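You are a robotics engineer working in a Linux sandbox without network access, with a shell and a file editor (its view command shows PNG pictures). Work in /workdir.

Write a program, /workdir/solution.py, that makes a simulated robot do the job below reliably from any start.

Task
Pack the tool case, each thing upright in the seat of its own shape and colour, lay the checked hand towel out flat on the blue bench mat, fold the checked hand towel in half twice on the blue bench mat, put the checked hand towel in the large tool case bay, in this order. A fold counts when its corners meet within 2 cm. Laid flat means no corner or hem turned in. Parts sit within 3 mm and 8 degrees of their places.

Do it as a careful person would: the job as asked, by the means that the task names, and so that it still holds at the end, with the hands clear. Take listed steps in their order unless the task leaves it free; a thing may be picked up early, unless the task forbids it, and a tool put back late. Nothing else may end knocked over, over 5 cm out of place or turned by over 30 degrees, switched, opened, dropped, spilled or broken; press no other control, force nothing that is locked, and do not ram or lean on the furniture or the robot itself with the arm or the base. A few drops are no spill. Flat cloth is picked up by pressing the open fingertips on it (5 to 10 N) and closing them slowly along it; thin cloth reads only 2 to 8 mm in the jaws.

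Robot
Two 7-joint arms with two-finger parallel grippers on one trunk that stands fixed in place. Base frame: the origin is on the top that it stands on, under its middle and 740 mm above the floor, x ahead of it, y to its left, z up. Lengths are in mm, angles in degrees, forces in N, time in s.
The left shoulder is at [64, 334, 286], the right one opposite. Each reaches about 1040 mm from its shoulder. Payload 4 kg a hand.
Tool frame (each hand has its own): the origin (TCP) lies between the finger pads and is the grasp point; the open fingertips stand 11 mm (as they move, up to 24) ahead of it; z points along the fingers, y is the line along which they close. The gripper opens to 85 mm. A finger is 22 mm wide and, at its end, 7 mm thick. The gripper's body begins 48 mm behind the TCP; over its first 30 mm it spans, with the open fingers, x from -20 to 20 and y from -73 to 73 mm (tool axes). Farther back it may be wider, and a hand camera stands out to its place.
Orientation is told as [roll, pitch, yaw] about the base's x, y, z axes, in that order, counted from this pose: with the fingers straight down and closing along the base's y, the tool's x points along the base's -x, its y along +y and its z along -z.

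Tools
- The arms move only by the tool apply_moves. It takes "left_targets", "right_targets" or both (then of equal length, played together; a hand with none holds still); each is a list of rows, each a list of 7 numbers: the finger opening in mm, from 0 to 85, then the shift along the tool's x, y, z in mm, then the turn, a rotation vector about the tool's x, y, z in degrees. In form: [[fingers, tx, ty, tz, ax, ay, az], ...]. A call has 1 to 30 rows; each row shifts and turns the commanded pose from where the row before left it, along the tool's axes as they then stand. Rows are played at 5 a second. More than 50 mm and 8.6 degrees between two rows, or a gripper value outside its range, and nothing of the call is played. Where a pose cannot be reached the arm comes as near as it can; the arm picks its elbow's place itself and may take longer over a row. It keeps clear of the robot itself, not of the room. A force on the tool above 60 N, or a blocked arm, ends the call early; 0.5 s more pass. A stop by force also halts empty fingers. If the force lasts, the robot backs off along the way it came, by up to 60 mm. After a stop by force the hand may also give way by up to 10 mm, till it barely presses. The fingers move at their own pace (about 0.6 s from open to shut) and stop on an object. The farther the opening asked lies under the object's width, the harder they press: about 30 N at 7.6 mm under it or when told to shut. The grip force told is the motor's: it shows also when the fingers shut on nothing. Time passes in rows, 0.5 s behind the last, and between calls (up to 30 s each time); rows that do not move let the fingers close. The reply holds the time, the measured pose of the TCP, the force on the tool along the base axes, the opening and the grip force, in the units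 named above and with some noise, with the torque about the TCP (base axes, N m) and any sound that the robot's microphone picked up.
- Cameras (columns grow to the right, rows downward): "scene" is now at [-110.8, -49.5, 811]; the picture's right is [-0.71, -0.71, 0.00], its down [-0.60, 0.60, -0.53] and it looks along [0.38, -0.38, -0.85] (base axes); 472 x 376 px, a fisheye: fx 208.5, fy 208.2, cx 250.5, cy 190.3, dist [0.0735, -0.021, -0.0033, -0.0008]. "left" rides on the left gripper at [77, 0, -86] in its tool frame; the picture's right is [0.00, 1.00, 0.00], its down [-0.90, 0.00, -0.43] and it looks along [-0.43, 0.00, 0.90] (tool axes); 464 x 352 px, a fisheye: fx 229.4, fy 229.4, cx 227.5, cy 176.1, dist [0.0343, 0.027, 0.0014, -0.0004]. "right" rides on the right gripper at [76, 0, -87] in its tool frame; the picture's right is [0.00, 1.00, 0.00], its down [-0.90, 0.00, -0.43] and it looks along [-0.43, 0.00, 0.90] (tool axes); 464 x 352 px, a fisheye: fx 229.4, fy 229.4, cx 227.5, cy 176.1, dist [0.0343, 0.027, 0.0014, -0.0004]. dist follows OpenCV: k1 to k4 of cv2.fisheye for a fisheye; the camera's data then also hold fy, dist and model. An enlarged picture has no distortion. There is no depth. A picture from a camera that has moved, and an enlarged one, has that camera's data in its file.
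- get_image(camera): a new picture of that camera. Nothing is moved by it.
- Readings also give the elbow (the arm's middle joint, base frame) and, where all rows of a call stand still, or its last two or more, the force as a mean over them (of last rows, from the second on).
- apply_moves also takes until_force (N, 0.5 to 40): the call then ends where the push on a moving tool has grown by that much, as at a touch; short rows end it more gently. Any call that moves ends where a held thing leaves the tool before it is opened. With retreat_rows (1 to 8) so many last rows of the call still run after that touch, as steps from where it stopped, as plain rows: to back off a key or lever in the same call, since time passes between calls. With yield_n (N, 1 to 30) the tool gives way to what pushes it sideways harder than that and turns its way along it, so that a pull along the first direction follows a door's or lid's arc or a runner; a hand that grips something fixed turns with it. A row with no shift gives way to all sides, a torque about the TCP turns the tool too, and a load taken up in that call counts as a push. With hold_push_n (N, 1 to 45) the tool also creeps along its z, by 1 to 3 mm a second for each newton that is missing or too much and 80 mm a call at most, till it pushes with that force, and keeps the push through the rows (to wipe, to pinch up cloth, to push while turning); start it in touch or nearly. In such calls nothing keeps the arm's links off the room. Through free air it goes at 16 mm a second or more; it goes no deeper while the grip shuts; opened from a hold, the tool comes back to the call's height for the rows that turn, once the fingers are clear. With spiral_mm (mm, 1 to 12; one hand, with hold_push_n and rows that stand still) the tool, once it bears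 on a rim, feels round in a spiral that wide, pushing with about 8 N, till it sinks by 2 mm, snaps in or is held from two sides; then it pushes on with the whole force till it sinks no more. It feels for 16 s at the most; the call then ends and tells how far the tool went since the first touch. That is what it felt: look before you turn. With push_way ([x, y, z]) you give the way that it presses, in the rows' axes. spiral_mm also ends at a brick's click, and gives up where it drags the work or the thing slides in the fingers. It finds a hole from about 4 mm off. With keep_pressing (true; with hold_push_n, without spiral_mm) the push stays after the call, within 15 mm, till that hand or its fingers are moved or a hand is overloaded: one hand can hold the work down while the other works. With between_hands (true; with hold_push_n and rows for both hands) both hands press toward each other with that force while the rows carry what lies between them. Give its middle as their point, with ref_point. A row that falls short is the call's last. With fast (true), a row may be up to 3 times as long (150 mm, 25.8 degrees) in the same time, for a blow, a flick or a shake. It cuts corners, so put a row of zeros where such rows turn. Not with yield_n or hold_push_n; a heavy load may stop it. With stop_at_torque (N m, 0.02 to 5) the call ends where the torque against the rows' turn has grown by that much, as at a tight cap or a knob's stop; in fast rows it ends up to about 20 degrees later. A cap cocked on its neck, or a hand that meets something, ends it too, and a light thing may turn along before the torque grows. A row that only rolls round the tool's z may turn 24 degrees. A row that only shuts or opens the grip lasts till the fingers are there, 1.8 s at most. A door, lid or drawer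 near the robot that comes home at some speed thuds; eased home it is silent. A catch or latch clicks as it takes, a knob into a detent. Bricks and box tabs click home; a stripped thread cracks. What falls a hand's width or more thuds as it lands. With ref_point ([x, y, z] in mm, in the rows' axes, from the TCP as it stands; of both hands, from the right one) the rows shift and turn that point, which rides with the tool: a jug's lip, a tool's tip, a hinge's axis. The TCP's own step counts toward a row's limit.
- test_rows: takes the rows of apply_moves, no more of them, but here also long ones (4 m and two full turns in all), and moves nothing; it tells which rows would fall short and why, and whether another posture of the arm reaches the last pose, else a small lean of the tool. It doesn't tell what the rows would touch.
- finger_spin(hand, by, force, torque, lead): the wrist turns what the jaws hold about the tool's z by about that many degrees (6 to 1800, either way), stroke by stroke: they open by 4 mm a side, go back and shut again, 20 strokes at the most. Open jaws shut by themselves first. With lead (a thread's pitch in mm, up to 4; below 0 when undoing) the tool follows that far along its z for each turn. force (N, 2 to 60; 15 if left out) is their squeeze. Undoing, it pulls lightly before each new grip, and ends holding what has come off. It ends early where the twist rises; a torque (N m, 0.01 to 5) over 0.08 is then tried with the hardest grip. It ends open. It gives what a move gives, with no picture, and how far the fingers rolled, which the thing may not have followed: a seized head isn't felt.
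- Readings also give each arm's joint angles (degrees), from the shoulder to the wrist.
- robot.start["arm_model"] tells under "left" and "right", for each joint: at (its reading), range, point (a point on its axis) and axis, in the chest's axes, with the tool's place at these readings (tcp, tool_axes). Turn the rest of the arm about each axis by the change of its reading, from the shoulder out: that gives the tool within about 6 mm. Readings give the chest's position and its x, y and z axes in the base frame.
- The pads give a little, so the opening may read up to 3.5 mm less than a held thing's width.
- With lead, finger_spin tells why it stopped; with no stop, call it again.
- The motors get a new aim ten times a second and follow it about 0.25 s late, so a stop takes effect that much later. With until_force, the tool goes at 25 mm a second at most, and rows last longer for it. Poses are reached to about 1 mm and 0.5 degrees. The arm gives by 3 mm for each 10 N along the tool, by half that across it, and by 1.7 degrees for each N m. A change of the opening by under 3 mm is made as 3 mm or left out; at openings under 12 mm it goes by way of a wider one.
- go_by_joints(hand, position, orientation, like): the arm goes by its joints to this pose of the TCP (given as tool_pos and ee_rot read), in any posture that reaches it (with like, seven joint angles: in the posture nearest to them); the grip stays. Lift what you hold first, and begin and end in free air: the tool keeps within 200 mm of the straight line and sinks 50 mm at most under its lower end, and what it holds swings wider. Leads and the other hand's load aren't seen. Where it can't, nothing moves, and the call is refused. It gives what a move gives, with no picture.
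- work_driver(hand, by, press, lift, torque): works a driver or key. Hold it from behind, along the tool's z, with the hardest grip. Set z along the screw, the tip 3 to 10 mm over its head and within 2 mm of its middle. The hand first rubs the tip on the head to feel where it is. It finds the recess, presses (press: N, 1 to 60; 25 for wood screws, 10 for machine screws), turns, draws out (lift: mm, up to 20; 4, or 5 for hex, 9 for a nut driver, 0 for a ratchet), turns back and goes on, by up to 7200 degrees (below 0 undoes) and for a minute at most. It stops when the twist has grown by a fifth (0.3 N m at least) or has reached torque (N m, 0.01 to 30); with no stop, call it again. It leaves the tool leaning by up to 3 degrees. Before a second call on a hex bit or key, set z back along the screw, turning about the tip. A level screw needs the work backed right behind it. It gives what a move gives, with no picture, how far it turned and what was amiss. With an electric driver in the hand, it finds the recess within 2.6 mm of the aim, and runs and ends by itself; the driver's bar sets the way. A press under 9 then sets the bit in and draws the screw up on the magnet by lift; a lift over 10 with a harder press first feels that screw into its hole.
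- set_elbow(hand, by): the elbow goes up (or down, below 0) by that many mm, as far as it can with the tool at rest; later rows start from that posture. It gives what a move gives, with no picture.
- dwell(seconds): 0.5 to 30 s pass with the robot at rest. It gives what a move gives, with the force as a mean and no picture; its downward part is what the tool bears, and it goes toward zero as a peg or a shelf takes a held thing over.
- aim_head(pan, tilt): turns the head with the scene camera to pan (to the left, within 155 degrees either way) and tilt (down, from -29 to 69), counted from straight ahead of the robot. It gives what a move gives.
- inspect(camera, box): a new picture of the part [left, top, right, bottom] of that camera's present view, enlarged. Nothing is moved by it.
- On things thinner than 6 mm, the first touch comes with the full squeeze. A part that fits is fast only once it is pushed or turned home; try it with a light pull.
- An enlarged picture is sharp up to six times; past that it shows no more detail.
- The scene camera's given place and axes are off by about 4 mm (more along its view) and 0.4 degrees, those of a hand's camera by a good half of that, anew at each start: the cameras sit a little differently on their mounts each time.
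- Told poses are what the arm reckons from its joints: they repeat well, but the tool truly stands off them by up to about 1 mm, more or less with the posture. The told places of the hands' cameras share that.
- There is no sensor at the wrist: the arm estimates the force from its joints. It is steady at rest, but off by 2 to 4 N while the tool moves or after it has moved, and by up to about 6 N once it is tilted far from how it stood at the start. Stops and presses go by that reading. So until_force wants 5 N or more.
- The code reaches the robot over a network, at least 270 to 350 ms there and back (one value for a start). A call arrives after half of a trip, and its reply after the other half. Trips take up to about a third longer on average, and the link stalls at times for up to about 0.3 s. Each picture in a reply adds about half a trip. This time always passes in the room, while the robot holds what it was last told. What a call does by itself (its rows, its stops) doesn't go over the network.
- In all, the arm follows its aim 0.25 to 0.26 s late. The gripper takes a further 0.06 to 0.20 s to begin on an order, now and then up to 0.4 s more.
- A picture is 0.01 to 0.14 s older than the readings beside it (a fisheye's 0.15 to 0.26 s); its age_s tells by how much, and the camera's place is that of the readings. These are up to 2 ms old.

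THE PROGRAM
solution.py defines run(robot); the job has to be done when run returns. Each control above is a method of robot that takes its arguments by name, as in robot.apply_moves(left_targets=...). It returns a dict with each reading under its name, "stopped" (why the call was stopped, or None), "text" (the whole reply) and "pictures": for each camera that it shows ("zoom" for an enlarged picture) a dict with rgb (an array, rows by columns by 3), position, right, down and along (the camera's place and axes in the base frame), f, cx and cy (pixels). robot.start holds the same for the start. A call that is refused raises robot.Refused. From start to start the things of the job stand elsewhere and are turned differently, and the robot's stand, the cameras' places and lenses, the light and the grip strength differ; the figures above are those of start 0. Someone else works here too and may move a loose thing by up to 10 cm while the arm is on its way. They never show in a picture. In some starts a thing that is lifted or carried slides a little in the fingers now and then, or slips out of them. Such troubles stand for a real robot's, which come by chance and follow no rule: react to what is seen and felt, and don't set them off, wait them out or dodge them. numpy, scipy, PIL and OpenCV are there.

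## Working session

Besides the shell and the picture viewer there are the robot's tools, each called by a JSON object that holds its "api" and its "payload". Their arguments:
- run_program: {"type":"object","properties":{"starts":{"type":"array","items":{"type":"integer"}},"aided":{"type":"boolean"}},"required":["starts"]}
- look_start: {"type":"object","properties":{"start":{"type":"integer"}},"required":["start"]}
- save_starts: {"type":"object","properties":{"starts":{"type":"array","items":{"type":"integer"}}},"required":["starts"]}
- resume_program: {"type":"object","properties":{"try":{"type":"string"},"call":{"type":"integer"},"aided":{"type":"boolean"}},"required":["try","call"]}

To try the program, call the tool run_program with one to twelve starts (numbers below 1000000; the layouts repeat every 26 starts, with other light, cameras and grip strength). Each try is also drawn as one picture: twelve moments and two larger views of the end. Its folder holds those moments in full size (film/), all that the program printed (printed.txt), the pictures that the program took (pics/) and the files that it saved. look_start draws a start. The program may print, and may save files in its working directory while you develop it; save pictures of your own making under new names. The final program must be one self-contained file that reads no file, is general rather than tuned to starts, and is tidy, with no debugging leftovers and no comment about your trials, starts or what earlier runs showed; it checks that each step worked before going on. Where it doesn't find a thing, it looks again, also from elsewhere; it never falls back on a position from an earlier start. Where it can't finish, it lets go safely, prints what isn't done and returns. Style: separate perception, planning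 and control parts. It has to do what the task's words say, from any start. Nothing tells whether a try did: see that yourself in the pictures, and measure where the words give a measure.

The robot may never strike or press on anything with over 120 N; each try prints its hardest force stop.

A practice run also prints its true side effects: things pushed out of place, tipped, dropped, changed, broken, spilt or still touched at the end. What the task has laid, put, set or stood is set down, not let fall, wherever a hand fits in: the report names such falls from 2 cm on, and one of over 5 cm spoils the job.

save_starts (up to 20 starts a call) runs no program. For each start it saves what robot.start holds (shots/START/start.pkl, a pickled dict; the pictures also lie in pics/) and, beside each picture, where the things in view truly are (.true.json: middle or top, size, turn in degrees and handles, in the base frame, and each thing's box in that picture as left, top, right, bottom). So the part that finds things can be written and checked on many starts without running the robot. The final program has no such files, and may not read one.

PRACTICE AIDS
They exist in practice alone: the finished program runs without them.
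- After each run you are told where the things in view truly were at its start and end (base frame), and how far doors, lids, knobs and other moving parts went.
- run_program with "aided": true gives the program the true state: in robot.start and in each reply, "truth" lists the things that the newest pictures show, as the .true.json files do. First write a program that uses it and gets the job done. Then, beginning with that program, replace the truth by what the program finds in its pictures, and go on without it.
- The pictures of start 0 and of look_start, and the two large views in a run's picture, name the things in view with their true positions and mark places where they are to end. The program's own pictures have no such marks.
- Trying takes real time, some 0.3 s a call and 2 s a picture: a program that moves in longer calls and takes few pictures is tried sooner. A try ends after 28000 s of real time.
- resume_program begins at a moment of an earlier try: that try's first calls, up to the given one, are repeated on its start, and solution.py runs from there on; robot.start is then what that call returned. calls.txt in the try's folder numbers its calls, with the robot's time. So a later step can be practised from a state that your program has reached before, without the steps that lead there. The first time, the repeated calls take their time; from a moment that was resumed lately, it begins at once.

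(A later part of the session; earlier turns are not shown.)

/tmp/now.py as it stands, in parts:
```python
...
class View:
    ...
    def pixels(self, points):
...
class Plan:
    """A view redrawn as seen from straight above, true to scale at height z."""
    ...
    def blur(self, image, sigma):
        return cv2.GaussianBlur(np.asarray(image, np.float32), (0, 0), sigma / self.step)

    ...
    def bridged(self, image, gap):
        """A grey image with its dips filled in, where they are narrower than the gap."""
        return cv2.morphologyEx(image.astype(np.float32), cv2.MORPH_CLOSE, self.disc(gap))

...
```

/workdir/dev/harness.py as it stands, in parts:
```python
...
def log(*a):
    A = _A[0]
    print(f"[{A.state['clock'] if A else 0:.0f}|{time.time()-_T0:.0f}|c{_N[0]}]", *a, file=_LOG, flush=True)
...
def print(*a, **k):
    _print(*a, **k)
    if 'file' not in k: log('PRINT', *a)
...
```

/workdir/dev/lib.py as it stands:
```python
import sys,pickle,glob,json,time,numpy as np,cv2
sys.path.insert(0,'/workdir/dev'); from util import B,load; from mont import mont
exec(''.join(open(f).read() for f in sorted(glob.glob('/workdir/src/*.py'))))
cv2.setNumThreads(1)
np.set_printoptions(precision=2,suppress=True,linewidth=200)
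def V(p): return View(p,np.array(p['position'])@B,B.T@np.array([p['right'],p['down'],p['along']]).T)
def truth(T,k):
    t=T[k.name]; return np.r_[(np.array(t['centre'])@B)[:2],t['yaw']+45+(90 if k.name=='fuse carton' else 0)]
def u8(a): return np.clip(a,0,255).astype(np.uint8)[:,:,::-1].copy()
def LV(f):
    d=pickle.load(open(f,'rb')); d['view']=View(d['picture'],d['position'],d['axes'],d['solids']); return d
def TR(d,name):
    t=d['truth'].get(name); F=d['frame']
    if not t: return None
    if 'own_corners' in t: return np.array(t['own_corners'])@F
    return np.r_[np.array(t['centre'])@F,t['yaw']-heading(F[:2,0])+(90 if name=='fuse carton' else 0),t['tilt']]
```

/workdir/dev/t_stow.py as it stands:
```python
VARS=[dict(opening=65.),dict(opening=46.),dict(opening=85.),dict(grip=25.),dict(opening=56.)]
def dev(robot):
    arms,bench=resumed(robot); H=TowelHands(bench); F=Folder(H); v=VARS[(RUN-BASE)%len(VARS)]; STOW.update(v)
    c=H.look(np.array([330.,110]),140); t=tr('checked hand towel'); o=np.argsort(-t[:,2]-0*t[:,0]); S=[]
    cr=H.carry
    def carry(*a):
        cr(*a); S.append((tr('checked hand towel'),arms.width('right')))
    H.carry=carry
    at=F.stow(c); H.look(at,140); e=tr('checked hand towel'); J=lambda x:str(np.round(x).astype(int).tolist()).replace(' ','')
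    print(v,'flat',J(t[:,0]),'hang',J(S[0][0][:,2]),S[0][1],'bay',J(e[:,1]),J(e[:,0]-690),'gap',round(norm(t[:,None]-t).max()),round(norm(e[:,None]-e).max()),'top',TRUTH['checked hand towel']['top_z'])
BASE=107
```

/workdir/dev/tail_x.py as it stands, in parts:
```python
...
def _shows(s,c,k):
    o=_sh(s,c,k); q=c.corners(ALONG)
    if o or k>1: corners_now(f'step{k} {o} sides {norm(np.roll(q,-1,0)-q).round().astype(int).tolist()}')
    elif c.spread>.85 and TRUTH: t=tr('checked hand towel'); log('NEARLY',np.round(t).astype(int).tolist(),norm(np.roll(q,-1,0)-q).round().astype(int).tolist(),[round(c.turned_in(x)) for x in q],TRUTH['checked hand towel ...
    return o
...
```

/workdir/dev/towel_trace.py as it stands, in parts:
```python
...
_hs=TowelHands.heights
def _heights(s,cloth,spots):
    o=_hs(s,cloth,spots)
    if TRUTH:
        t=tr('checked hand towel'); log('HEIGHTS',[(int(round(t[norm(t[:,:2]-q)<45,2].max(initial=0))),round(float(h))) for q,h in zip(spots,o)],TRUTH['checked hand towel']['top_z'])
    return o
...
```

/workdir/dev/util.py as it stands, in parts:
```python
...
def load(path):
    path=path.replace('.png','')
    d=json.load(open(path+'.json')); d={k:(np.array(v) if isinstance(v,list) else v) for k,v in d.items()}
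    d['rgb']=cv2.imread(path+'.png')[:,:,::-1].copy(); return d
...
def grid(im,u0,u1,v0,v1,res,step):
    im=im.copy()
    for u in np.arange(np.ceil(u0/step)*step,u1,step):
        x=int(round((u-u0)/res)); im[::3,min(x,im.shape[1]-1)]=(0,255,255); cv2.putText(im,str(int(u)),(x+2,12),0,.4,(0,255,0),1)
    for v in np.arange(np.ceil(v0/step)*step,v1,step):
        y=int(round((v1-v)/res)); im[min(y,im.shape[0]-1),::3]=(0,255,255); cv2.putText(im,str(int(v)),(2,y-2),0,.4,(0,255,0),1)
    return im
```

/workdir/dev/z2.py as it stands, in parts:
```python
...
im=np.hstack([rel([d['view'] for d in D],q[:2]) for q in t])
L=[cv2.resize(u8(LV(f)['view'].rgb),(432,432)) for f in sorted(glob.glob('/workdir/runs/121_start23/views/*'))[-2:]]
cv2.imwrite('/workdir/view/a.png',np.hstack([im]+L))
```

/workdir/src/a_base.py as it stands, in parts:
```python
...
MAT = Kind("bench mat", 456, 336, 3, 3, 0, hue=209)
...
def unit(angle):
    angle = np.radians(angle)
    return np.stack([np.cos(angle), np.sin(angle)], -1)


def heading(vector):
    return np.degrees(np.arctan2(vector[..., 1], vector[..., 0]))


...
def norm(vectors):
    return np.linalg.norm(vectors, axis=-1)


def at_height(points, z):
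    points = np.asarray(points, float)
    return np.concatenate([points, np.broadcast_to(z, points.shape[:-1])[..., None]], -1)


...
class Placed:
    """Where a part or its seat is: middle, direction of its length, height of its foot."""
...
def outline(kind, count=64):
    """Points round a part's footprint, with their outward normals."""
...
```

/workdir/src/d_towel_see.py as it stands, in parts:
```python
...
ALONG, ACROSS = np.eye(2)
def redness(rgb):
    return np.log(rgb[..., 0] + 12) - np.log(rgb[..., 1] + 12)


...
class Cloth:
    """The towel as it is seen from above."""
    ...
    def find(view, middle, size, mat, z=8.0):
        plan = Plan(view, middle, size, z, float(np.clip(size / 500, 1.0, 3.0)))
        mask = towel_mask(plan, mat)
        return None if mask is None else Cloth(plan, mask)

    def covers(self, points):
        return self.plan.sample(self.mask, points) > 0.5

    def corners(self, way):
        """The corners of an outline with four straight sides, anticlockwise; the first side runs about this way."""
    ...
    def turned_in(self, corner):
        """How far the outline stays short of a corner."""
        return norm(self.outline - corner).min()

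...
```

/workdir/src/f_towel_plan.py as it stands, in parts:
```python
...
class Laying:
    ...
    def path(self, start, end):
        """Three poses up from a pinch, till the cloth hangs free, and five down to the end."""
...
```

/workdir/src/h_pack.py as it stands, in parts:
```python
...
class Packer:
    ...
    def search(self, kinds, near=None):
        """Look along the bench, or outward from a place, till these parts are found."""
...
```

```bash
cd /workdir; cat > dev/st.py <<'E'
import sys,glob,re,numpy as np
def gap(q): return np.linalg.norm(q[:,None]-q[None],axis=2).max()
R={}
for d in sorted(glob.glob('/workdir/runs/*_start*')):
    if int(d.split('/')[-1][:3])<int(sys.argv[1]): continue
    try: L=open(d+'/log.txt').read().split('\n')
    except: continue
    at=[];o=None
    for l in L:
        if m:=re.search(r'\] (?:press|touch<\w+)<stow r \[(.*?)\]',l): p=np.array(m[1].split(),float); o=(int(p[6]),int(round(np.hypot(p[4],p[5]))))
        elif m:=re.search(r' AT stow (\w+) (\[\[.*\]\]) (.*)',l):
            at.append((m[1],np.array(eval(m[2])),eval(m[3])[1][0]))
            if m[1]=='release':
                if len(at)>2 and gap(at[0][1])<27:
                    q=at[-1][1]; r=q-np.median(q,0); i=np.argmax(np.linalg.norm(r,axis=1))
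                    R.setdefault(o,[]).append(f"{d.split('/')[-1].replace('_start','/')}:{at[0][2]}/{at[-2][2]} {gap(at[0][1]):.0f}>{gap(q):.0f}"+(str(r[i].astype(int).tolist()).replace(' ','') if gap(q)>21 else ''))
                at=[]
for k,v in R.items(): print(k,'; '.join(v))
E
python3 dev/st.py 85; grep -n "STOW" old_src_11*/*.py dev/t_stow.py | cut -c1-220
```

```text
(72, 4) 105/10:14.7/6.7 23>21[-6,18,-1]; 105/3:11.2/7.7 13>13; 105/4:8.2/6.1 17>17; 105/8:11.1/8.5 19>16; 106/13:9.1/7.6 16>13; 106/15:9.6/7.2 14>21; 106/6:6.9/4.4 24>22[13,8,-1]; 110/1:9.0/6.6 8>15; 113/1:7.4/6.6 10>18; 113/3:14.7/7.7 14>10; 113/4:9.2/8.2 17>16; 113/9:7.0/6.4 11>11; 118/200:15.0/8.8 17>18; 118/203:8.0/6.8 13>9; 122/15:8.4/7.6 17>11; 122/204:12.9/7.3 17>15; 122/207:7.9/7.2 12>15; 122/208:7.5/6.8 18>63[2,54,26]; 122/23:12.7/5.6 17>52[26,-37,8]; 122/8:14.8/7.8 18>20
(72, 3) 106/1:7.0/5.5 9>21[-2,18,3]; 106/1:10.1/4.7 20>36[-2,-27,-5]; 106/12:7.3/6.8 11>12; 106/5:11.5/10.1 18>23[-1,15,-2]; 112/0:7.5/6.8 18>15; 113/11:6.8/6.8 10>15; 116/10:9.6/8.3 14>15; 118/205:10.1/6.6 10>8; 118/207:13.3/11.5 23>20; 118/208:8.1/4.7 16>42[29,-21,-2]; 118/209:7.2/6.3 20>19; 118/210:11.6/6.7 12>8; 122/3:14.1/8.3 20>35[7,-31,4]
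(65, 3) 107/1:9.8/7.0 9>39[2,23,-4]
(46, 4) 108/1:7.4/3.9 8>23[6,12,5]
(85, 3) 109/1:10.9/7.0 13>15; 111/11:10.1/5.1 21>31[-1,23,9]; 111/18:11.6/5.2 12>27[18,14,-3]; 111/2:12.0/5.2 17>30[17,21,-2]; 111/3:12.8/6.4 10>17; 111/7:11.9/6.5 13>13; 111/7:10.5/7.5 13>35[25,6,-1]
(85, 4) 111/17:10.0/8.0 21>39[-9,22,-8]; 111/6:14.7/6.4 25>28[15,14,1]; 111/9:8.3/4.5 16>24[-2,17,0]
old_src_111/f_towel_plan.py:221:STOW = dict(push=24.0, grip=25.0, off=5.0, early=0, inset=56.0, opening=85.0, back=62.0, lead=0.0, low=12.0)
old_src_111/f_towel_plan.py:228:    return EdgeHold(corners[0] + STOW["inset"] * turned(inward, 90), inward, STOW["opening"] / 2 - STOW["off"],
old_src_111/f_towel_plan.py:229:                    heading(inward) + 270, STOW["opening"], 4 * inward)
old_src_111/f_towel_plan.py:235:    way, hang, back = turned(along, 90), 160.0, STOW["back"]
old_src_111/f_towel_plan.py:236:    middle = case.bay_middle() - (TOWEL_WIDTH / 4 - STOW["inset"]) * along
old_src_111/f_towel_plan.py:247:            [at_bay(-116, hang + 4, back), at_bay(-36, 80, 0.6 * back), at_bay(26, 28, max(0, -STOW["lead"])),
old_src_111/f_towel_plan.py:248:             at_bay(54, CASE_FLOOR + STOW["low"], -STOW["lead"])] if not STOW["early"] else
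old_src_111/f_towel_plan.py:249:            [at_bay(-116, hang + 4, back), at_bay(-4, 70, back), at_bay(22, 38, 25), at_bay(44, CASE_FLOOR + STOW["low"], 0)])
old_src_111/j_fold.py:27:        hands.gather("right", STOW["push"])
old_src_111/j_fold.py:40:        hands.gather("right", STOW["grip"], hold.inward)
old_src_116/f_towel_plan.py:233:STOW = dict(push=24.0, grip=25.0, off=5.0, inset=56.0, opening=72.0, back=30.0, end=42.0, low=12.0)
old_src_116/f_towel_plan.py:240:    return EdgeHold(corners[0] + STOW["inset"] * turned(inward, 90), inward, STOW["opening"] / 2 - STOW["off"],
old_src_116/f_towel_plan.py:241:                    heading(inward) + 270, STOW["opening"], 4 * inward)
old_src_116/f_towel_plan.py:247:    way, hang, back = turned(along, 90), 160.0, STOW["back"]
old_src_116/f_towel_plan.py:248:    middle = case.bay_middle() - (TOWEL_WIDTH / 4 - STOW["inset"]) * along
old_src_116/f_towel_plan.py:259:             at_bay(25, 32, back / 2), at_bay(STOW["end"], CASE_FLOOR + STOW["low"], 0)])
old_src_116/j_fold.py:57:        hands.gather("right", STOW["grip"], hold.inward)
dev/t_stow.py:3:    arms,bench=resumed(robot); H=TowelHands(bench); F=Folder(H); v=VARS[(RUN-BASE)%len(VARS)]; STOW.update(v)
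```

```bash
cd /workdir/dev; cat > z3.py <<'E'
from lib import *
import os
mat=Placed(MAT,np.array([425.,44.5]))
def relief(c,spot,other,sig,size=72):
    plan, levels = Plan(c.plan.view, spot, size, c.plan.z, 1.0), np.arange(-6.0, 36.0)
    eye, misfits = plan.view.position, []
    for z in levels:
        points = eye + (at_height(plan.grid, plan.z) - eye) * (eye[2] - z) / (eye[2] - plan.z)
        rgb = cv2.remap(other.rgb, other.pixels(points).astype(np.float32), None, cv2.INTER_LINEAR)
        misfits.append(plan.blur(redness(rgb) - redness(plan.rgb), 1.0) ** 2)
    return plan,levels,np.array(misfits)
rows=[]
for d in sorted(glob.glob('/workdir/runs/122_*')):
    fs=sorted(glob.glob(d+'/views/*'))
    for a,b in zip(fs,fs[1:]):
        B_=pickle.load(open(b,'rb'))
        if 'heights' not in B_['who'] or 'smooth' not in B_['who']+'': 
            if '_heights' not in B_['who']: continue
        A=LV(a); Bv=LV(b); t=TR(A,'checked hand towel')
        if A['truth']['checked hand towel']['lies_open']<.9: continue
        c=Cloth.find(A['view'],mat.at,680,mat); q=c.corners(ALONG)
        for i in range(4):
            w=unit(heading(sum(unit(heading(q[i]-q[(i+s)%4])) for s in(1,-1))))
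            near=c.outline[norm(c.outline-q[i])<40]; tip=near[np.argmax(near@w)]
            def est(at,r):
                plan,L,M=relief(c,at,Bv['view'],3,40); wt=np.exp(-(norm(plan.grid-at)/r)**2/2); return L[np.argmin((M*wt).sum((1,2)))]
            rows.append((i,t[np.argmin(norm(t[:,:2]-q[i])),2],est(tip-1*w,2.5),est(tip-3*w,4),est(tip-60*w,9),est(tip-28*w,6),(tip-q[i])@w))
R=np.array(rows); np.save('/tmp/R.npy',R)
for i in range(4):
    r=R[R[:,0]==i]; r=r[np.argsort(r[:,1])]; print(i,' '.join(f"{a[1]:.0f}:{a[2]-a[4]:.0f},{a[3]-a[4]:.0f}" for a in r)); print('   ref',r[:,4].astype(int).tolist())
E
python3 z3.py
```

```text
0 4:4,4 4:2,2 4:-1,-1 4:-3,-4 4:-4,-3 4:0,0 4:2,2 4:1,1 4:1,0 5:0,-1 5:1,1 5:-1,-1 5:1,1 7:2,2 8:3,3 8:2,1 8:2,2 9:1,1 12:4,5 12:4,3 13:5,4 13:7,6 13:6,5 13:6,5 14:7,6 14:7,6 15:6,6 17:9,7 17:8,6 23:13,11
   ref [5, 6, 6, 12, 8, 9, 5, 4, 9, 7, 3, 6, 3, 4, 5, 5, 9, 6, 5, 6, 6, 4, 5, 4, 5, 4, 6, 6, 5, 5]
1 4:-3,-2 4:2,1 4:0,0 4:-1,-1 4:3,4 4:2,2 4:2,3 4:2,2 4:1,1 4:-1,0 4:1,1 4:-1,1 4:-1,0 5:-3,-2 5:0,0 5:-2,-2 5:2,3 5:3,4 6:-2,2 6:2,3 6:1,1 7:3,3 8:4,3 8:4,3 8:1,1 10:4,4 12:7,6 15:7,5 21:11,10 23:13,10
   ref [7, 7, 6, 8, 6, 8, 6, 5, 5, 6, 5, 8, 8, 8, 6, 7, 5, 5, 7, 5, 5, 4, 6, 5, 5, 5, 5, 8, 4, 5]
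2 4:4,5 4:0,0 4:1,2 4:2,4 4:-4,-3 4:2,2 4:1,2 4:-5,-3 4:0,1 4:-1,0 4:2,3 4:1,1 4:2,5 4:1,2 4:1,1 4:-1,-1 4:-1,-1 5:-2,-2 7:0,0 8:0,0 11:4,3 14:7,6 14:7,6 15:7,7 15:8,7 17:12,10 17:9,8 19:11,9 19:9,8 23:14,11
   ref [7, 5, 7, 6, 9, 6, 7, 9, 4, 5, 4, 6, 6, 7, 4, 6, 6, 9, 6, 7, 8, 5, 6, 6, 5, 5, 7, 4, 6, 6]
3 4:2,3 4:1,2 4:-1,-1 4:0,0 4:0,0 4:1,1 4:-1,-2 4:0,-1 4:4,5 4:3,3 4:3,5 4:1,2 4:1,0 4:0,0 4:1,3 4:1,2 5:1,1 7:1,0 7:2,2 7:3,2 8:6,3 9:2,2 10:3,2 10:1,0 11:4,2 11:4,4 14:7,6 14:7,4 14:5,4 18:10,6
   ref [5, 7, 9, 5, 8, 5, 5, 5, 4, 5, 5, 4, 6, 5, 7, 7, 6, 8, 4, 5, 4, 8, 6, 8, 7, 7, 3, 4, 5, 4]
```

```bash
cd /workdir/dev; python3 - <<'E'
import numpy as np
R=np.load('/tmp/R.npy').reshape(-1,4,7); m=np.median(R[:,:,4],1)
for i in (0,1):
    o=np.argsort(R[:,i,1]); print(' '.join(f"{R[k,i,1]:.0f}:{R[k,i,2]-m[k]:.0f}" for k in o))
E
cat > z4.py <<'E'
from lib import *
import os
mat=Placed(MAT,np.array([425.,44.5])); out=[]
def gap(q): return np.linalg.norm(q[:,None]-q[None],axis=2).max()
for d in sorted(glob.glob('/workdir/runs/*_start*')):
    if int(d.split('/')[-1][:3])<105 or not os.path.exists(d+'/log.txt'): continue
    L=open(d+'/log.txt').read().split('\n')
    for k,l in enumerate(L):
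        if ' AT stow release' in l:
            v=next((x for x in L[k:] if '] view look' in x or '] view _w<look' in x),None)
            if not v: continue
            n=int(v.split('|c')[1].split(']')[0]); A=LV(f'{d}/views/{n:04d}.pkl'); t=TR(A,'checked hand towel')
            if t is None: continue
            out.append((gap(t),d.split('/')[-1].replace('_start','/'),f'{d}/views/{n:04d}.pkl'))
pickle.dump(sorted(out),open('/tmp/bays.pkl','wb')); ims=[]
for g,name,f in sorted(out):
    A=LV(f); c=Cloth.find(A['view'],np.array([765.,15.6]),400,mat)
    if c is None or int(name[:3]) in (107,108,109,111): continue
    o=c.outline; hem=o[o[:,0]<o[:,0].min()+70]
    print(f"{g:.0f}:{o[:,1].min():.0f},{np.ptp(o[:,1]):.0f},{np.ptp(o[:,0]):.0f},{c.spread:.3f}",end='  ')
    if g>19.5 or len(ims)<4:
        p=Plan(A['view'],(765,15.6),(180,250),10,1.1); r=p.rgb[...,0]; im=np.clip(r/np.percentile(r,85)*220,0,255).astype(np.uint8)[::-1].copy(); cv2.putText(im,f'{g:.0f} {name}',(5,12),0,.45,255,1); ims.append(im)
while len(ims)%9: ims.append(ims[0]*0)
cv2.imwrite('/workdir/view/a.png',np.vstack([np.hstack(ims[i:i+9]) for i in range(0,len(ims),9)]))
E
python3 z4.py
```

```text
4:4 4:0 4:-0 4:1 4:-2 4:2 4:2 4:1 4:2 5:1 5:-2 5:0 5:-2 7:0 8:3 8:2 8:4 9:1 12:4 12:4 13:4 13:6 13:5 13:5 14:6 14:6 15:6 17:8 17:7 23:14
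4:-2 4:1 4:0 4:0 4:2 4:4 4:2 4:2 4:0 4:1 4:0 4:-0 4:-0 5:-0 5:0 5:-2 5:2 5:2 6:-2 6:1 6:1 7:2 8:4 8:3 8:1 10:4 12:7 15:8 21:11 23:13
8:-75,203,149,0.258  8:-82,200,145,0.235  9:-80,193,145,0.235  10:-92,206,149,0.243  11:-74,200,138,0.233  12:-88,198,145,0.234  12:-78,197,152,0.229  12:-88,200,145,0.236  13:-78,200,145,0.242  15:-76,196,143,0.231  15:-88,200,158,0.249  15:-91,198,147,0.230  15:-51,186,141,0.219  15:-76,195,139,0.225  15:-66,190,148,0.233  16:-79,197,136,0.224  17:-76,196,136,0.224  17:-90,200,161,0.240  17:-79,201,140,0.235  18:-99,199,142,0.244  19:-80,198,145,0.243  20:-104,205,147,0.239  20:-86,202,151,0.243  21:-80,203,143,0.239  21:-74,193,145,0.234  21:-78,201,137,0.239  22:-85,200,143,0.225  23:-81,199,146,0.232  23:-79,200,142,0.245  36:-96,195,139,0.227  36:-111,208,156,0.246  42:-88,202,156,0.254  52:-112,214,161,0.265  63:-67,193,144,0.227  63:-77,203,152,0.236  
```

View /workdir/view/a.png

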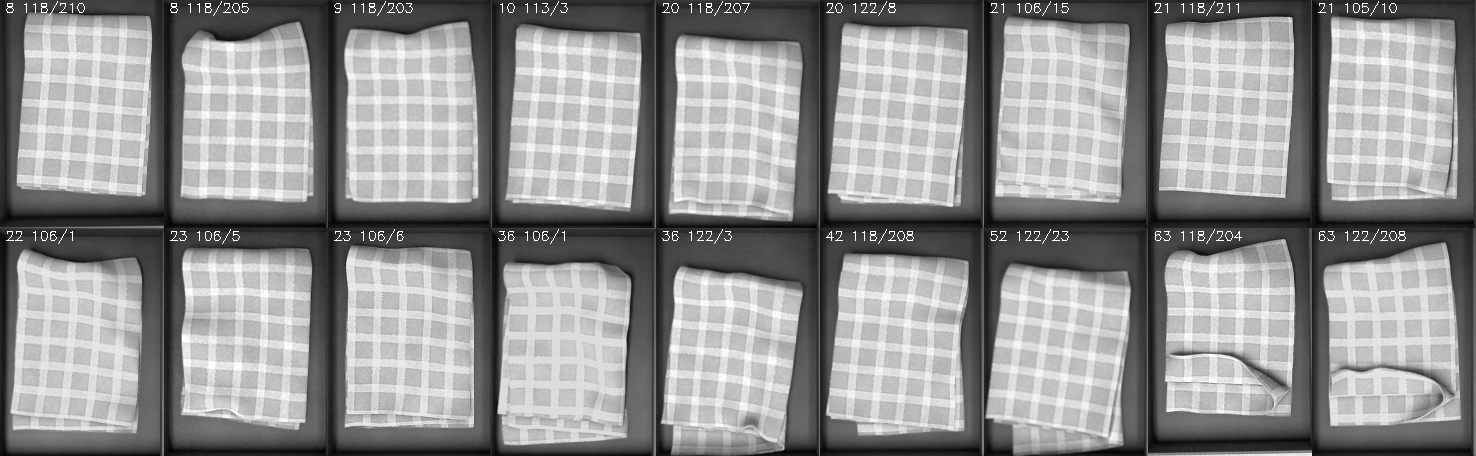

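```bash
cd /workdir/dev; cat > z5.py <<'E'
from lib import *
import os
mat=Placed(MAT,np.array([425.,44.5]))
def gap(q): return np.linalg.norm(q[:,None]-q[None],axis=2).max()
if not os.path.exists('/tmp/packs.pkl'):
  out=[]
  for d in sorted(glob.glob('/workdir/runs/*_start*')):
    if int(d.split('/')[-1][:3])<113 or not os.path.exists(d+'/log.txt'): continue
    L=open(d+'/log.txt').read().split('\n')
    for k,l in enumerate(L):
        if ' AT across release' in l:
            v=next((x for x in L[k:] if '] view look' in x or '] view _w<look' in x),None)
            if not v: continue
            n=int(v.split('|c')[1].split(']')[0]); A=LV(f'{d}/views/{n:04d}.pkl'); t=TR(A,'checked hand towel')
            if t is not None and gap(t)<70: out.append((gap(t),d.split('/')[-1].replace('_start','/'),f'{d}/views/{n:04d}.pkl'))
  pickle.dump(sorted(out),open('/tmp/packs.pkl','wb'))
def edges(c,out):
    plan=c.plan; light=np.log(plan.blur(plan.rgb[...,0],0.5)+12)
    dips=plan.bridged(light,7)-light
    depth=cv2.distanceTransform(c.mask.astype(np.uint8),cv2.DIST_L2,5)*plan.step
    dips=np.minimum(dips,.25)*(depth>4)
    r=np.zeros_like(dips)
    for a in (-10,-5,0,5,10):
        w=unit(heading(out)+90+a); k=np.zeros((41,41),np.float32); cv2.line(k,tuple(np.round(20-w*18).astype(int)),tuple(np.round(20+w*18).astype(int)),1.); r=np.maximum(r,cv2.filter2D(dips,-1,k/k.sum()))
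    x=plan.grid@out; zone=x>(c.outline@out).max()-80
    end=np.zeros_like(depth)
    for s in range(1,30): end+=c.covers(plan.grid+s*out)
    return [round(100*r[zone&(end>=D)&(depth>8)].max()) for D in (9,13,17)],round(100*np.percentile(r[~zone&(depth>20)],97))
for fn,mid,outs in (('/tmp/bays.pkl',(765.,15.6),(-ACROSS,-ALONG)),('/tmp/packs.pkl',(335.,110),(ALONG,-ACROSS))):
  for g,name,f in pickle.load(open(fn,'rb')):
    A=LV(f); c=Cloth.find(A['view'],np.array(mid),400,mat)
    if c is None or not c.whole or int(name[:3]) in (107,108,109,111): continue
    e,b=edges(c,outs[0]); print(f"{g:.0f}:{e[0]},{e[1]},{e[2]}/{b}",end='  ')
  print('\n')
E
python3 z5.py
```

```text
8:6,6,6/5  8:5,5,5/4  9:5,5,5/3  10:5,5,5/4  11:8,8,7/5  12:4,4,4/3  12:5,5,5/4  12:17,6,6/4  13:6,6,6/4  15:13,6,6/4  15:5,5,5/4  15:5,5,5/4  15:8,8,8/5  15:6,6,6/4  15:6,6,6/5  16:6,6,6/4  17:5,5,5/4  17:6,6,6/4  17:22,13,7/5  18:16,10,7/5  19:6,6,6/4  20:13,12,5/3  20:8,6,6/4  21:13,12,8/4  21:7,7,7/5  21:13,10,6/4  22:21,9,7/4  23:9,9,9/5  23:21,16,8/5  36:10,10,10/4  36:10,10,9/4  42:18,18,7/4  52:14,14,14/3  63:25,25,25/5  63:25,25,25/4  

7:7,7,7/5  7:5,5,5/5  8:6,6,6/4  8:6,6,5/4  9:6,6,6/5  10:5,5,5/4  11:6,6,6/5  11:7,7,7/5  12:5,5,5/4  12:5,5,5/5  13:6,6,6/5  13:4,4,4/4  13:6,6,6/6  13:4,4,3/3  13:5,5,5/4  14:6,6,6/5  14:4,4,4/3  14:5,5,5/4  14:5,5,5/5  15:5,5,5/3  15:6,6,6/5  15:5,5,5/3  16:5,5,5/4  17:6,6,6/5  17:6,6,5/5  17:4,4,4/4  17:5,5,5/4  18:4,4,4/3  18:5,5,5/4  18:6,6,6/4  19:9,5,5/5  21:5,5,5/4  23:12,5,5/4  23:6,6,6/5  24:5,5,5/5  26:10,5,5/4  27:8,6,6/5  27:11,5,5/4  30:6,6,6/5  30:18,16,16/4  45:5,5,5/5  49:10,10,10/5  63:6,6,6/5  
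```

```bash
cd /workdir; for s in 209 206 15 17 211 8 208 3; do echo $s; grep -h -E "NEARLY|  plan |  slide" runs/122_start$s/log.txt | python3 -c "
import sys,re,numpy as np
o=''
for l in sys.stdin:
    if m:=re.search(r'c(\d+)\] NEARLY (\[\[.*\]\]) (\[.*?\]) (\[.*?\]) (.*)',l):
        if o[-1:] in 'S':
            q=np.array(eval(m[2])); c=q.mean(0); q=q[[int(np.argmax((q-c)[:,:2]@w)) for w in ((-1,-1),(1,-1),(1,1),(-1,1))]]
            print(' ',o[-3:],m[1],str(q.tolist()).replace(' ',''),m[3].replace(' ',''),m[4].replace(' ',''),m[5])
    elif 'slide' in l: o+='S'
    else: o+=l.split('plan ')[1][0]
"; done
```

```text
209
  nfS 296 [[231,-70,5],[616,-77,6],[631,196,4],[245,201,6]] [389,276,391,273] [2,11,4,8] 1.0
  nfS 296 [[231,-70,5],[616,-77,6],[631,196,4],[245,201,6]] [389,276,391,273] [2,11,4,8] 1.0
  sfS 352 [[236,-72,7],[627,-70,13],[623,198,4],[232,198,4]] [389,273,390,275] [4,4,6,9] 1.0
  sfS 352 [[236,-72,7],[627,-70,13],[623,198,4],[232,198,4]] [389,273,390,275] [4,4,6,9] 1.0
206
15
  pfS 280 [[234,-71,9],[622,-71,5],[631,201,4],[239,204,7]] [389,273,390,275] [3,9,5,2] 1.0
  pfS 280 [[234,-71,9],[622,-71,5],[631,201,4],[239,204,7]] [389,273,390,275] [3,9,5,2] 1.0
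  SfS 314 [[230,-57,4],[624,-51,4],[625,185,4],[235,182,4]] [389,256,391,249] [3,2,7,5] 0.93
  SfS 314 [[230,-57,4],[624,-51,4],[625,185,4],[235,182,4]] [389,256,391,249] [3,2,7,5] 0.93
17
  pfS 215 [[225,-51,4],[620,-50,4],[620,191,4],[227,185,12]] [395,249,393,252] [2,3,3,2] 0.92
  pfS 215 [[225,-51,4],[620,-50,4],[620,191,4],[227,185,12]] [395,249,393,252] [2,3,3,2] 0.92
  sfS 302 [[239,-67,5],[626,-64,11],[619,203,4],[225,196,4]] [397,276,394,277] [13,3,6,7] 1.0
  sfS 302 [[239,-67,5],[626,-64,11],[619,203,4],[225,196,4]] [397,276,394,277] [13,3,6,7] 1.0
  SfS 337 [[236,-65,4],[625,-68,11],[625,201,8],[228,202,4]] [395,277,396,278] [10,3,3,6] 1.0
  SfS 337 [[236,-65,4],[625,-68,11],[625,201,8],[228,202,4]] [395,277,396,278] [10,3,3,6] 1.0
211
  sfS 254 [[230,-71,8],[623,-70,6],[609,195,13],[229,204,8]] [387,274,391,275] [1,3,13,5] 1.0
  sfS 254 [[230,-71,8],[623,-70,6],[609,195,13],[229,204,8]] [387,274,391,275] [1,3,13,5] 1.0
  nfS 333 [[231,-71,13],[620,-70,5],[614,192,14],[232,200,4]] [390,271,388,273] [3,6,9,4] 1.0
  nfS 333 [[231,-71,13],[620,-70,5],[614,192,14],[232,200,4]] [390,271,388,273] [3,6,9,4] 1.0
8
208
3
```

```bash
cd /workdir/dev; cat > z6.py <<'E'
from lib import *
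import os,re
mat=Placed(MAT,np.array([425.,44.5]))
def gap(q): return np.linalg.norm(q[:,None]-q[None],axis=2).max()
rows=[]
for d in sorted(glob.glob('/workdir/runs/*_start*')):
    if int(d.split('/')[-1][:3])<116 or not os.path.exists(d+'/log.txt'): continue
    L=open(d+'/log.txt').read().split('\n')
    for k,l in enumerate(L):
        if ' AT thwise release' in l:
            v=next((x for x in L[k:] if '] view look' in x or '] view _w<look' in x),None)
            if not v: continue
            n=int(v.split('|c')[1].split(']')[0]); A=LV(f'{d}/views/{n:04d}.pkl'); t=TR(A,'checked hand towel')
            c=Cloth.find(A['view'],np.array([425.,110]),560,mat); q=c.corners(ALONG)
            nx=next((x for x in L[k:k+60] if 'AT across release' in x),None)
            g=gap(np.array(eval(re.search(r'(\[\[.*\]\])',nx)[1]))) if nx else -1
            t=t[np.argsort(t[:,0])]
            rows.append((g,f"{g:.0f}: z{int(t[:2,2].max())},{int(t[2:,2].max())} in{c.turned_in(q[0]):.0f},{c.turned_in(q[1]):.0f}"))
print(' | '.join(r[1] for r in sorted(rows)))
E
python3 z6.py
```

```text
-1: z14,6 in3,5 | -1: z18,13 in4,7 | -1: z32,5 in6,6 | -1: z8,6 in6,5 | 8: z16,5 in6,6 | 8: z5,6 in8,6 | 9: z5,6 in4,5 | 9: z6,6 in10,6 | 11: z8,6 in5,6 | 12: z10,6 in3,7 | 12: z15,6 in7,5 | 12: z8,10 in8,4 | 13: z5,8 in3,6 | 14: z9,5 in6,4 | 14: z6,10 in8,4 | 14: z9,11 in4,5 | 14: z7,6 in10,3 | 15: z5,12 in5,3 | 16: z17,9 in4,5 | 16: z10,13 in5,8 | 17: z12,6 in5,11 | 17: z11,9 in4,4 | 17: z9,14 in4,4 | 17: z5,8 in8,5 | 17: z8,5 in6,5 | 18: z15,13 in5,2 | 19: z7,8 in8,6 | 21: z10,6 in10,5 | 23: z8,7 in5,5 | 24: z8,6 in8,3 | 24: z5,15 in5,3 | 27: z7,7 in4,6 | 30: z7,25 in7,6 | 30: z6,8 in7,6 | 45: z14,11 in3,9 | 49: z5,6 in7,5 | 62: z15,18 in2,6
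```

```bash
cd /workdir && wc -l src/*.py && cat src/d_towel_see.py
```

```text
   205 src/a_base.py
   192 src/b_see.py
   254 src/c_things.py
   210 src/c_tumbled.py
   181 src/d_towel_see.py
   177 src/e_plan.py
   129 src/e_righting.py
   261 src/f_towel_plan.py
   173 src/g_control.py
   453 src/h_pack.py
   225 src/i_towel.py
    86 src/j_fold.py
    44 src/k_towel_job.py
    32 src/z_run.py
  2622 total


# =============================================================================
# Perception: the towel
# =============================================================================

TOWEL_LENGTH, TOWEL_WIDTH, STRIPE = 393.0, 271.0, 8.0
TOWEL_DIAGONAL = float(np.hypot(TOWEL_LENGTH, TOWEL_WIDTH))
ALONG, ACROSS = np.eye(2)


def redness(rgb):
    return np.log(rgb[..., 0] + 12) - np.log(rgb[..., 1] + 12)


def towel_mask(plan, mat):
    """The largest patch of red checks, with the pale stripes between and beside them."""
    rgb = plan.blur(plan.rgb, 0.6 * plan.step)
    red = plan.opened((hue_likeness(rgb, 0, 17, 0.4) > 0.5) & plan.seen, 3)
    near = cv2.dilate(red.astype(np.uint8), plan.disc(2 * STRIPE + 4)) > 0
    pink = redness(rgb) > max(redness(plan.view.bench).item(), 0.0) + 0.1
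    on_mat = (mat.beyond(plan.grid) < -4) & (chroma(rgb)[..., 0] > -0.2)
    mask = plan.closed(red | plan.opened(near & (pink | on_mat) & plan.seen, 4), 1.6 * STRIPE)
    patches = plan.blobs(mask, 1500)
    return plan.filled(patches[0]) if patches else None


@dataclass(eq=False)
class Tip:
    """A point of the towel's outline, the two sides that run from it, and how like hems they are."""
    at: np.ndarray
    sides: np.ndarray
    hems: np.ndarray

    @property
    def inward(self):
        return unit(heading(self.sides.sum(0)))

    @property
    def angle(self):
        return np.degrees(np.arccos(np.clip(self.sides[0] @ self.sides[1], -1, 1)))

    @property
    def sure(self):
        """0 to 1: how likely this is a corner of the towel and not of a fold."""
        square = ramp(abs(self.angle - 88), 35, 12)
        return float(max(self.hems.min() * (0.6 + 0.4 * square), 0.45 * self.hems.max() * ramp(self.angle, 100, 65)))


class Cloth:
    """The towel as it is seen from above."""

    def __init__(self, plan, mask):
        self.plan, self.mask = plan, mask
        ring = plan.blobs(mask, 0)[0]
        ring = ring if cv2.contourArea(ring.astype(np.float32), True) > 0 else ring[::-1]
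        ring = gaussian_filter1d(ring, 1.5 / plan.step, axis=0, mode="wrap")
        run = np.r_[0, np.cumsum(norm(np.diff(ring, axis=0)))]
        self.outline = np.stack([np.interp(np.arange(0, run[-1], 2.0), run, column) for column in ring.T], -1)
        self.middle = plan.grid[mask].mean(0)
        self.spread = area(self.outline) / (TOWEL_LENGTH * TOWEL_WIDTH)
        around = cv2.dilate(mask.astype(np.uint8), plan.disc(3 * plan.step)) > 0
        self.whole = plan.seen[around].all() and around[1:-1, 1:-1].sum() == around.sum()

    @staticmethod
    def find(view, middle, size, mat, z=8.0):
        plan = Plan(view, middle, size, z, float(np.clip(size / 500, 1.0, 3.0)))
        mask = towel_mask(plan, mat)
        return None if mask is None else Cloth(plan, mask)

    def covers(self, points):
        return self.plan.sample(self.mask, points) > 0.5

    def corners(self, way):
        """The corners of an outline with four straight sides, anticlockwise; the first side runs about this way."""
        middle, _, _, yaw = rectangle(self.outline)
        yaw = heading(way) + wrap(yaw - heading(way), 90)
        lines = []
        for quarter in range(4):
            x, y = turned(self.outline - middle, -yaw - 90 * quarter).T
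            side = self.outline[(np.abs(x) < 0.85 * x.max()) & (y < 0.6 * y.min())]
            lines.append(cv2.fitLine(side.astype(np.float32), cv2.DIST_L1, 0, 0.01, 0.01).reshape(2, 2))
        return np.array([point + way * np.linalg.solve(np.stack([way, -other_way], 1), other - point)[0]
                         for (way, point), (other_way, other) in zip(lines, np.roll(lines, 1, 0))], float)

    def depth_to_edge(self, near, inward):
        """How far inward of a point the outline is met; None where it isn't to be seen."""
        depths = np.arange(-50.0, 50.0, 0.5)
        lines = near + np.outer(depths, inward) + np.arange(-8, 9, 2)[:, None, None] * turned(inward, 90)
        on, seen = self.covers(lines), self.plan.sample(self.plan.seen, lines) > 0.5
        found = [depths[first] for first, row in zip(on.argmax(1), seen) if first > 8 and row[first - 8]]
        return np.median(found) if len(found) >= 5 else None

    def height_at(self, spot, other):
        """How high the cloth stands at most round a spot, by matching its checks with those in another view."""
        plan, levels = Plan(self.plan.view, spot, 72, self.plan.z, 1.5), np.arange(-4.0, 40.0)
        eye, misfits = plan.view.position, []
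        for z in levels:
            points = eye + (at_height(plan.grid, plan.z) - eye) * (eye[2] - z) / (eye[2] - plan.z)
            rgb = cv2.remap(other.rgb, other.pixels(points).astype(np.float32), None, cv2.INTER_LINEAR)
            misfits.append(plan.blur(plan.blur(redness(rgb) - redness(plan.rgb), 1.0) ** 2, 3.0) + 2e-4 * z)
        near = self.covers(plan.grid) & (norm(plan.grid - spot) < 26)
        return float(np.percentile(levels[np.argmin(misfits, 0)][near], 90)) if near.any() else 0.0

    def turned_in(self, corner):
        """How far the outline stays short of a corner."""
        return norm(self.outline - corner).min()

    def long_sides(self, least_spread):
        """The ends of both long sides of a towel that is all but spread; the cloth lies to the left of each."""
        if self.spread < least_spread:
            return []
        corners = self.corners(unit(rectangle(self.outline)[3]))
        sides = np.stack([unit(heading(np.roll(corners, step, 0) - corners)) for step in (1, -1)], 1)
        tips = [Tip(corner, pair, np.ones(2)) for corner, pair in zip(corners, sides)]
        return [tips[:2], tips[2:]]

    def neatness(self, a, b):
        """Up to 3: how straight and full a long side is, and how square its corners are."""
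        sure = sum(max((tip.sure for tip in self.tips if norm(tip.at - end.at) < 18), default=0.0) for end in (a, b))
        short = abs(norm(b.at - a.at) - TOWEL_LENGTH) / 20 + (self.turned_in(a.at) + self.turned_in(b.at)) / 15
        return sure + self.hem_between(a.at, b.at, a.sides[1]) - short

    def lies_flat(self):
        """Whether the outline is the towel's full rectangle, with no corner or hem turned in."""
        if self.spread < 0.95:
            return False
        corners = self.corners(ALONG)
        short = [TOWEL_LENGTH, TOWEL_WIDTH] - norm(np.roll(corners, -1, 0) - corners).reshape(2, 2)
        return bool(np.all(short < [13, 5])) and max(self.turned_in(corner) for corner in corners) < 8.5

    def lies_folded(self, length, width, slack):
        """Whether the outline is a filled rectangle of about this size; layers that are askew make it larger."""
        corners = self.corners(ALONG)
        sides = norm(np.roll(corners, -1, 0) - corners).reshape(2, 2)
        over = sides[:, np.argsort(-sides.sum(0))] - [length, width]
        return bool(np.all((over > -12) & (over < np.add([8.0, 11.5], slack)))) and area(self.outline) > 0.93 * area(corners)

    def lies_in(self, bay):
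        """Whether it lies within the bay's walls, and covers about a quarter of its full size."""
        return bay.beyond(self.outline).max() < CASE_WALL + 1 and 0.19 < self.spread < 0.30

    def lies_on(self, mat):
        return mat.beyond(self.outline).max() < 0

    @cached_property
    def stripes(self):
        """The slope of the pattern at each cell; none at the outline."""
        plan = self.plan
        smooth = plan.blur(redness(plan.rgb), 1.3)
        inner = cv2.erode(self.mask.astype(np.uint8), plan.disc(7))
        return np.dstack(np.gradient(smooth)[::-1]) * inner[..., None]

    def runs_with_stripes(self, points, way):
        """0 to 1: whether the stripes at these points run this way, as they do beside a hem."""
        slopes = self.plan.sample(self.stripes, points).reshape(-1, 2)
        weight, off = norm(slopes) ** 2, wrap(heading(slopes) - heading(way) - 90, 180)
        return float(ramp(weight @ np.exp(-(off / 14) ** 2) / (weight.sum() + 1e-6), 0.1, 0.3))

    def hem_between(self, start, end, inward):
        """How much of the way between two points the stripes run along it."""
        line = np.linspace(start, end, 120)
        band = line + np.arange(4.0, 34.0, 2.0)[:, None, None] * inward
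        return np.mean([self.runs_with_stripes(part, end - start) for part in np.split(band, 6, axis=1)])

    @cached_property
    def tips(self):
        ring, count = self.outline, len(self.outline)
        back, ahead = np.roll(ring, 13, 0) - ring, np.roll(ring, -13, 0) - ring
        angle = (heading(back) - heading(ahead)) % 360
        tips = []
        for index in np.flatnonzero((angle < 132) & (angle == minimum_filter1d(angle, 17, mode="wrap"))):
            sides, hems = [], []
            for sign in (-1, 1):
                side = ring[(index + sign * np.arange(3, 22)) % count]
                way = unit(heading(side[-7:].mean(0) - side[:7].mean(0)))
                inside = side + np.arange(4.0, 28.0, 1.5)[:, None, None] * turned(way, 90 * sign)
                sides.append(way)
                hems.append(self.runs_with_stripes(inside, way))
            tips.append(Tip(ring[index], np.array(sides), np.array(hems)))
        return tips
```

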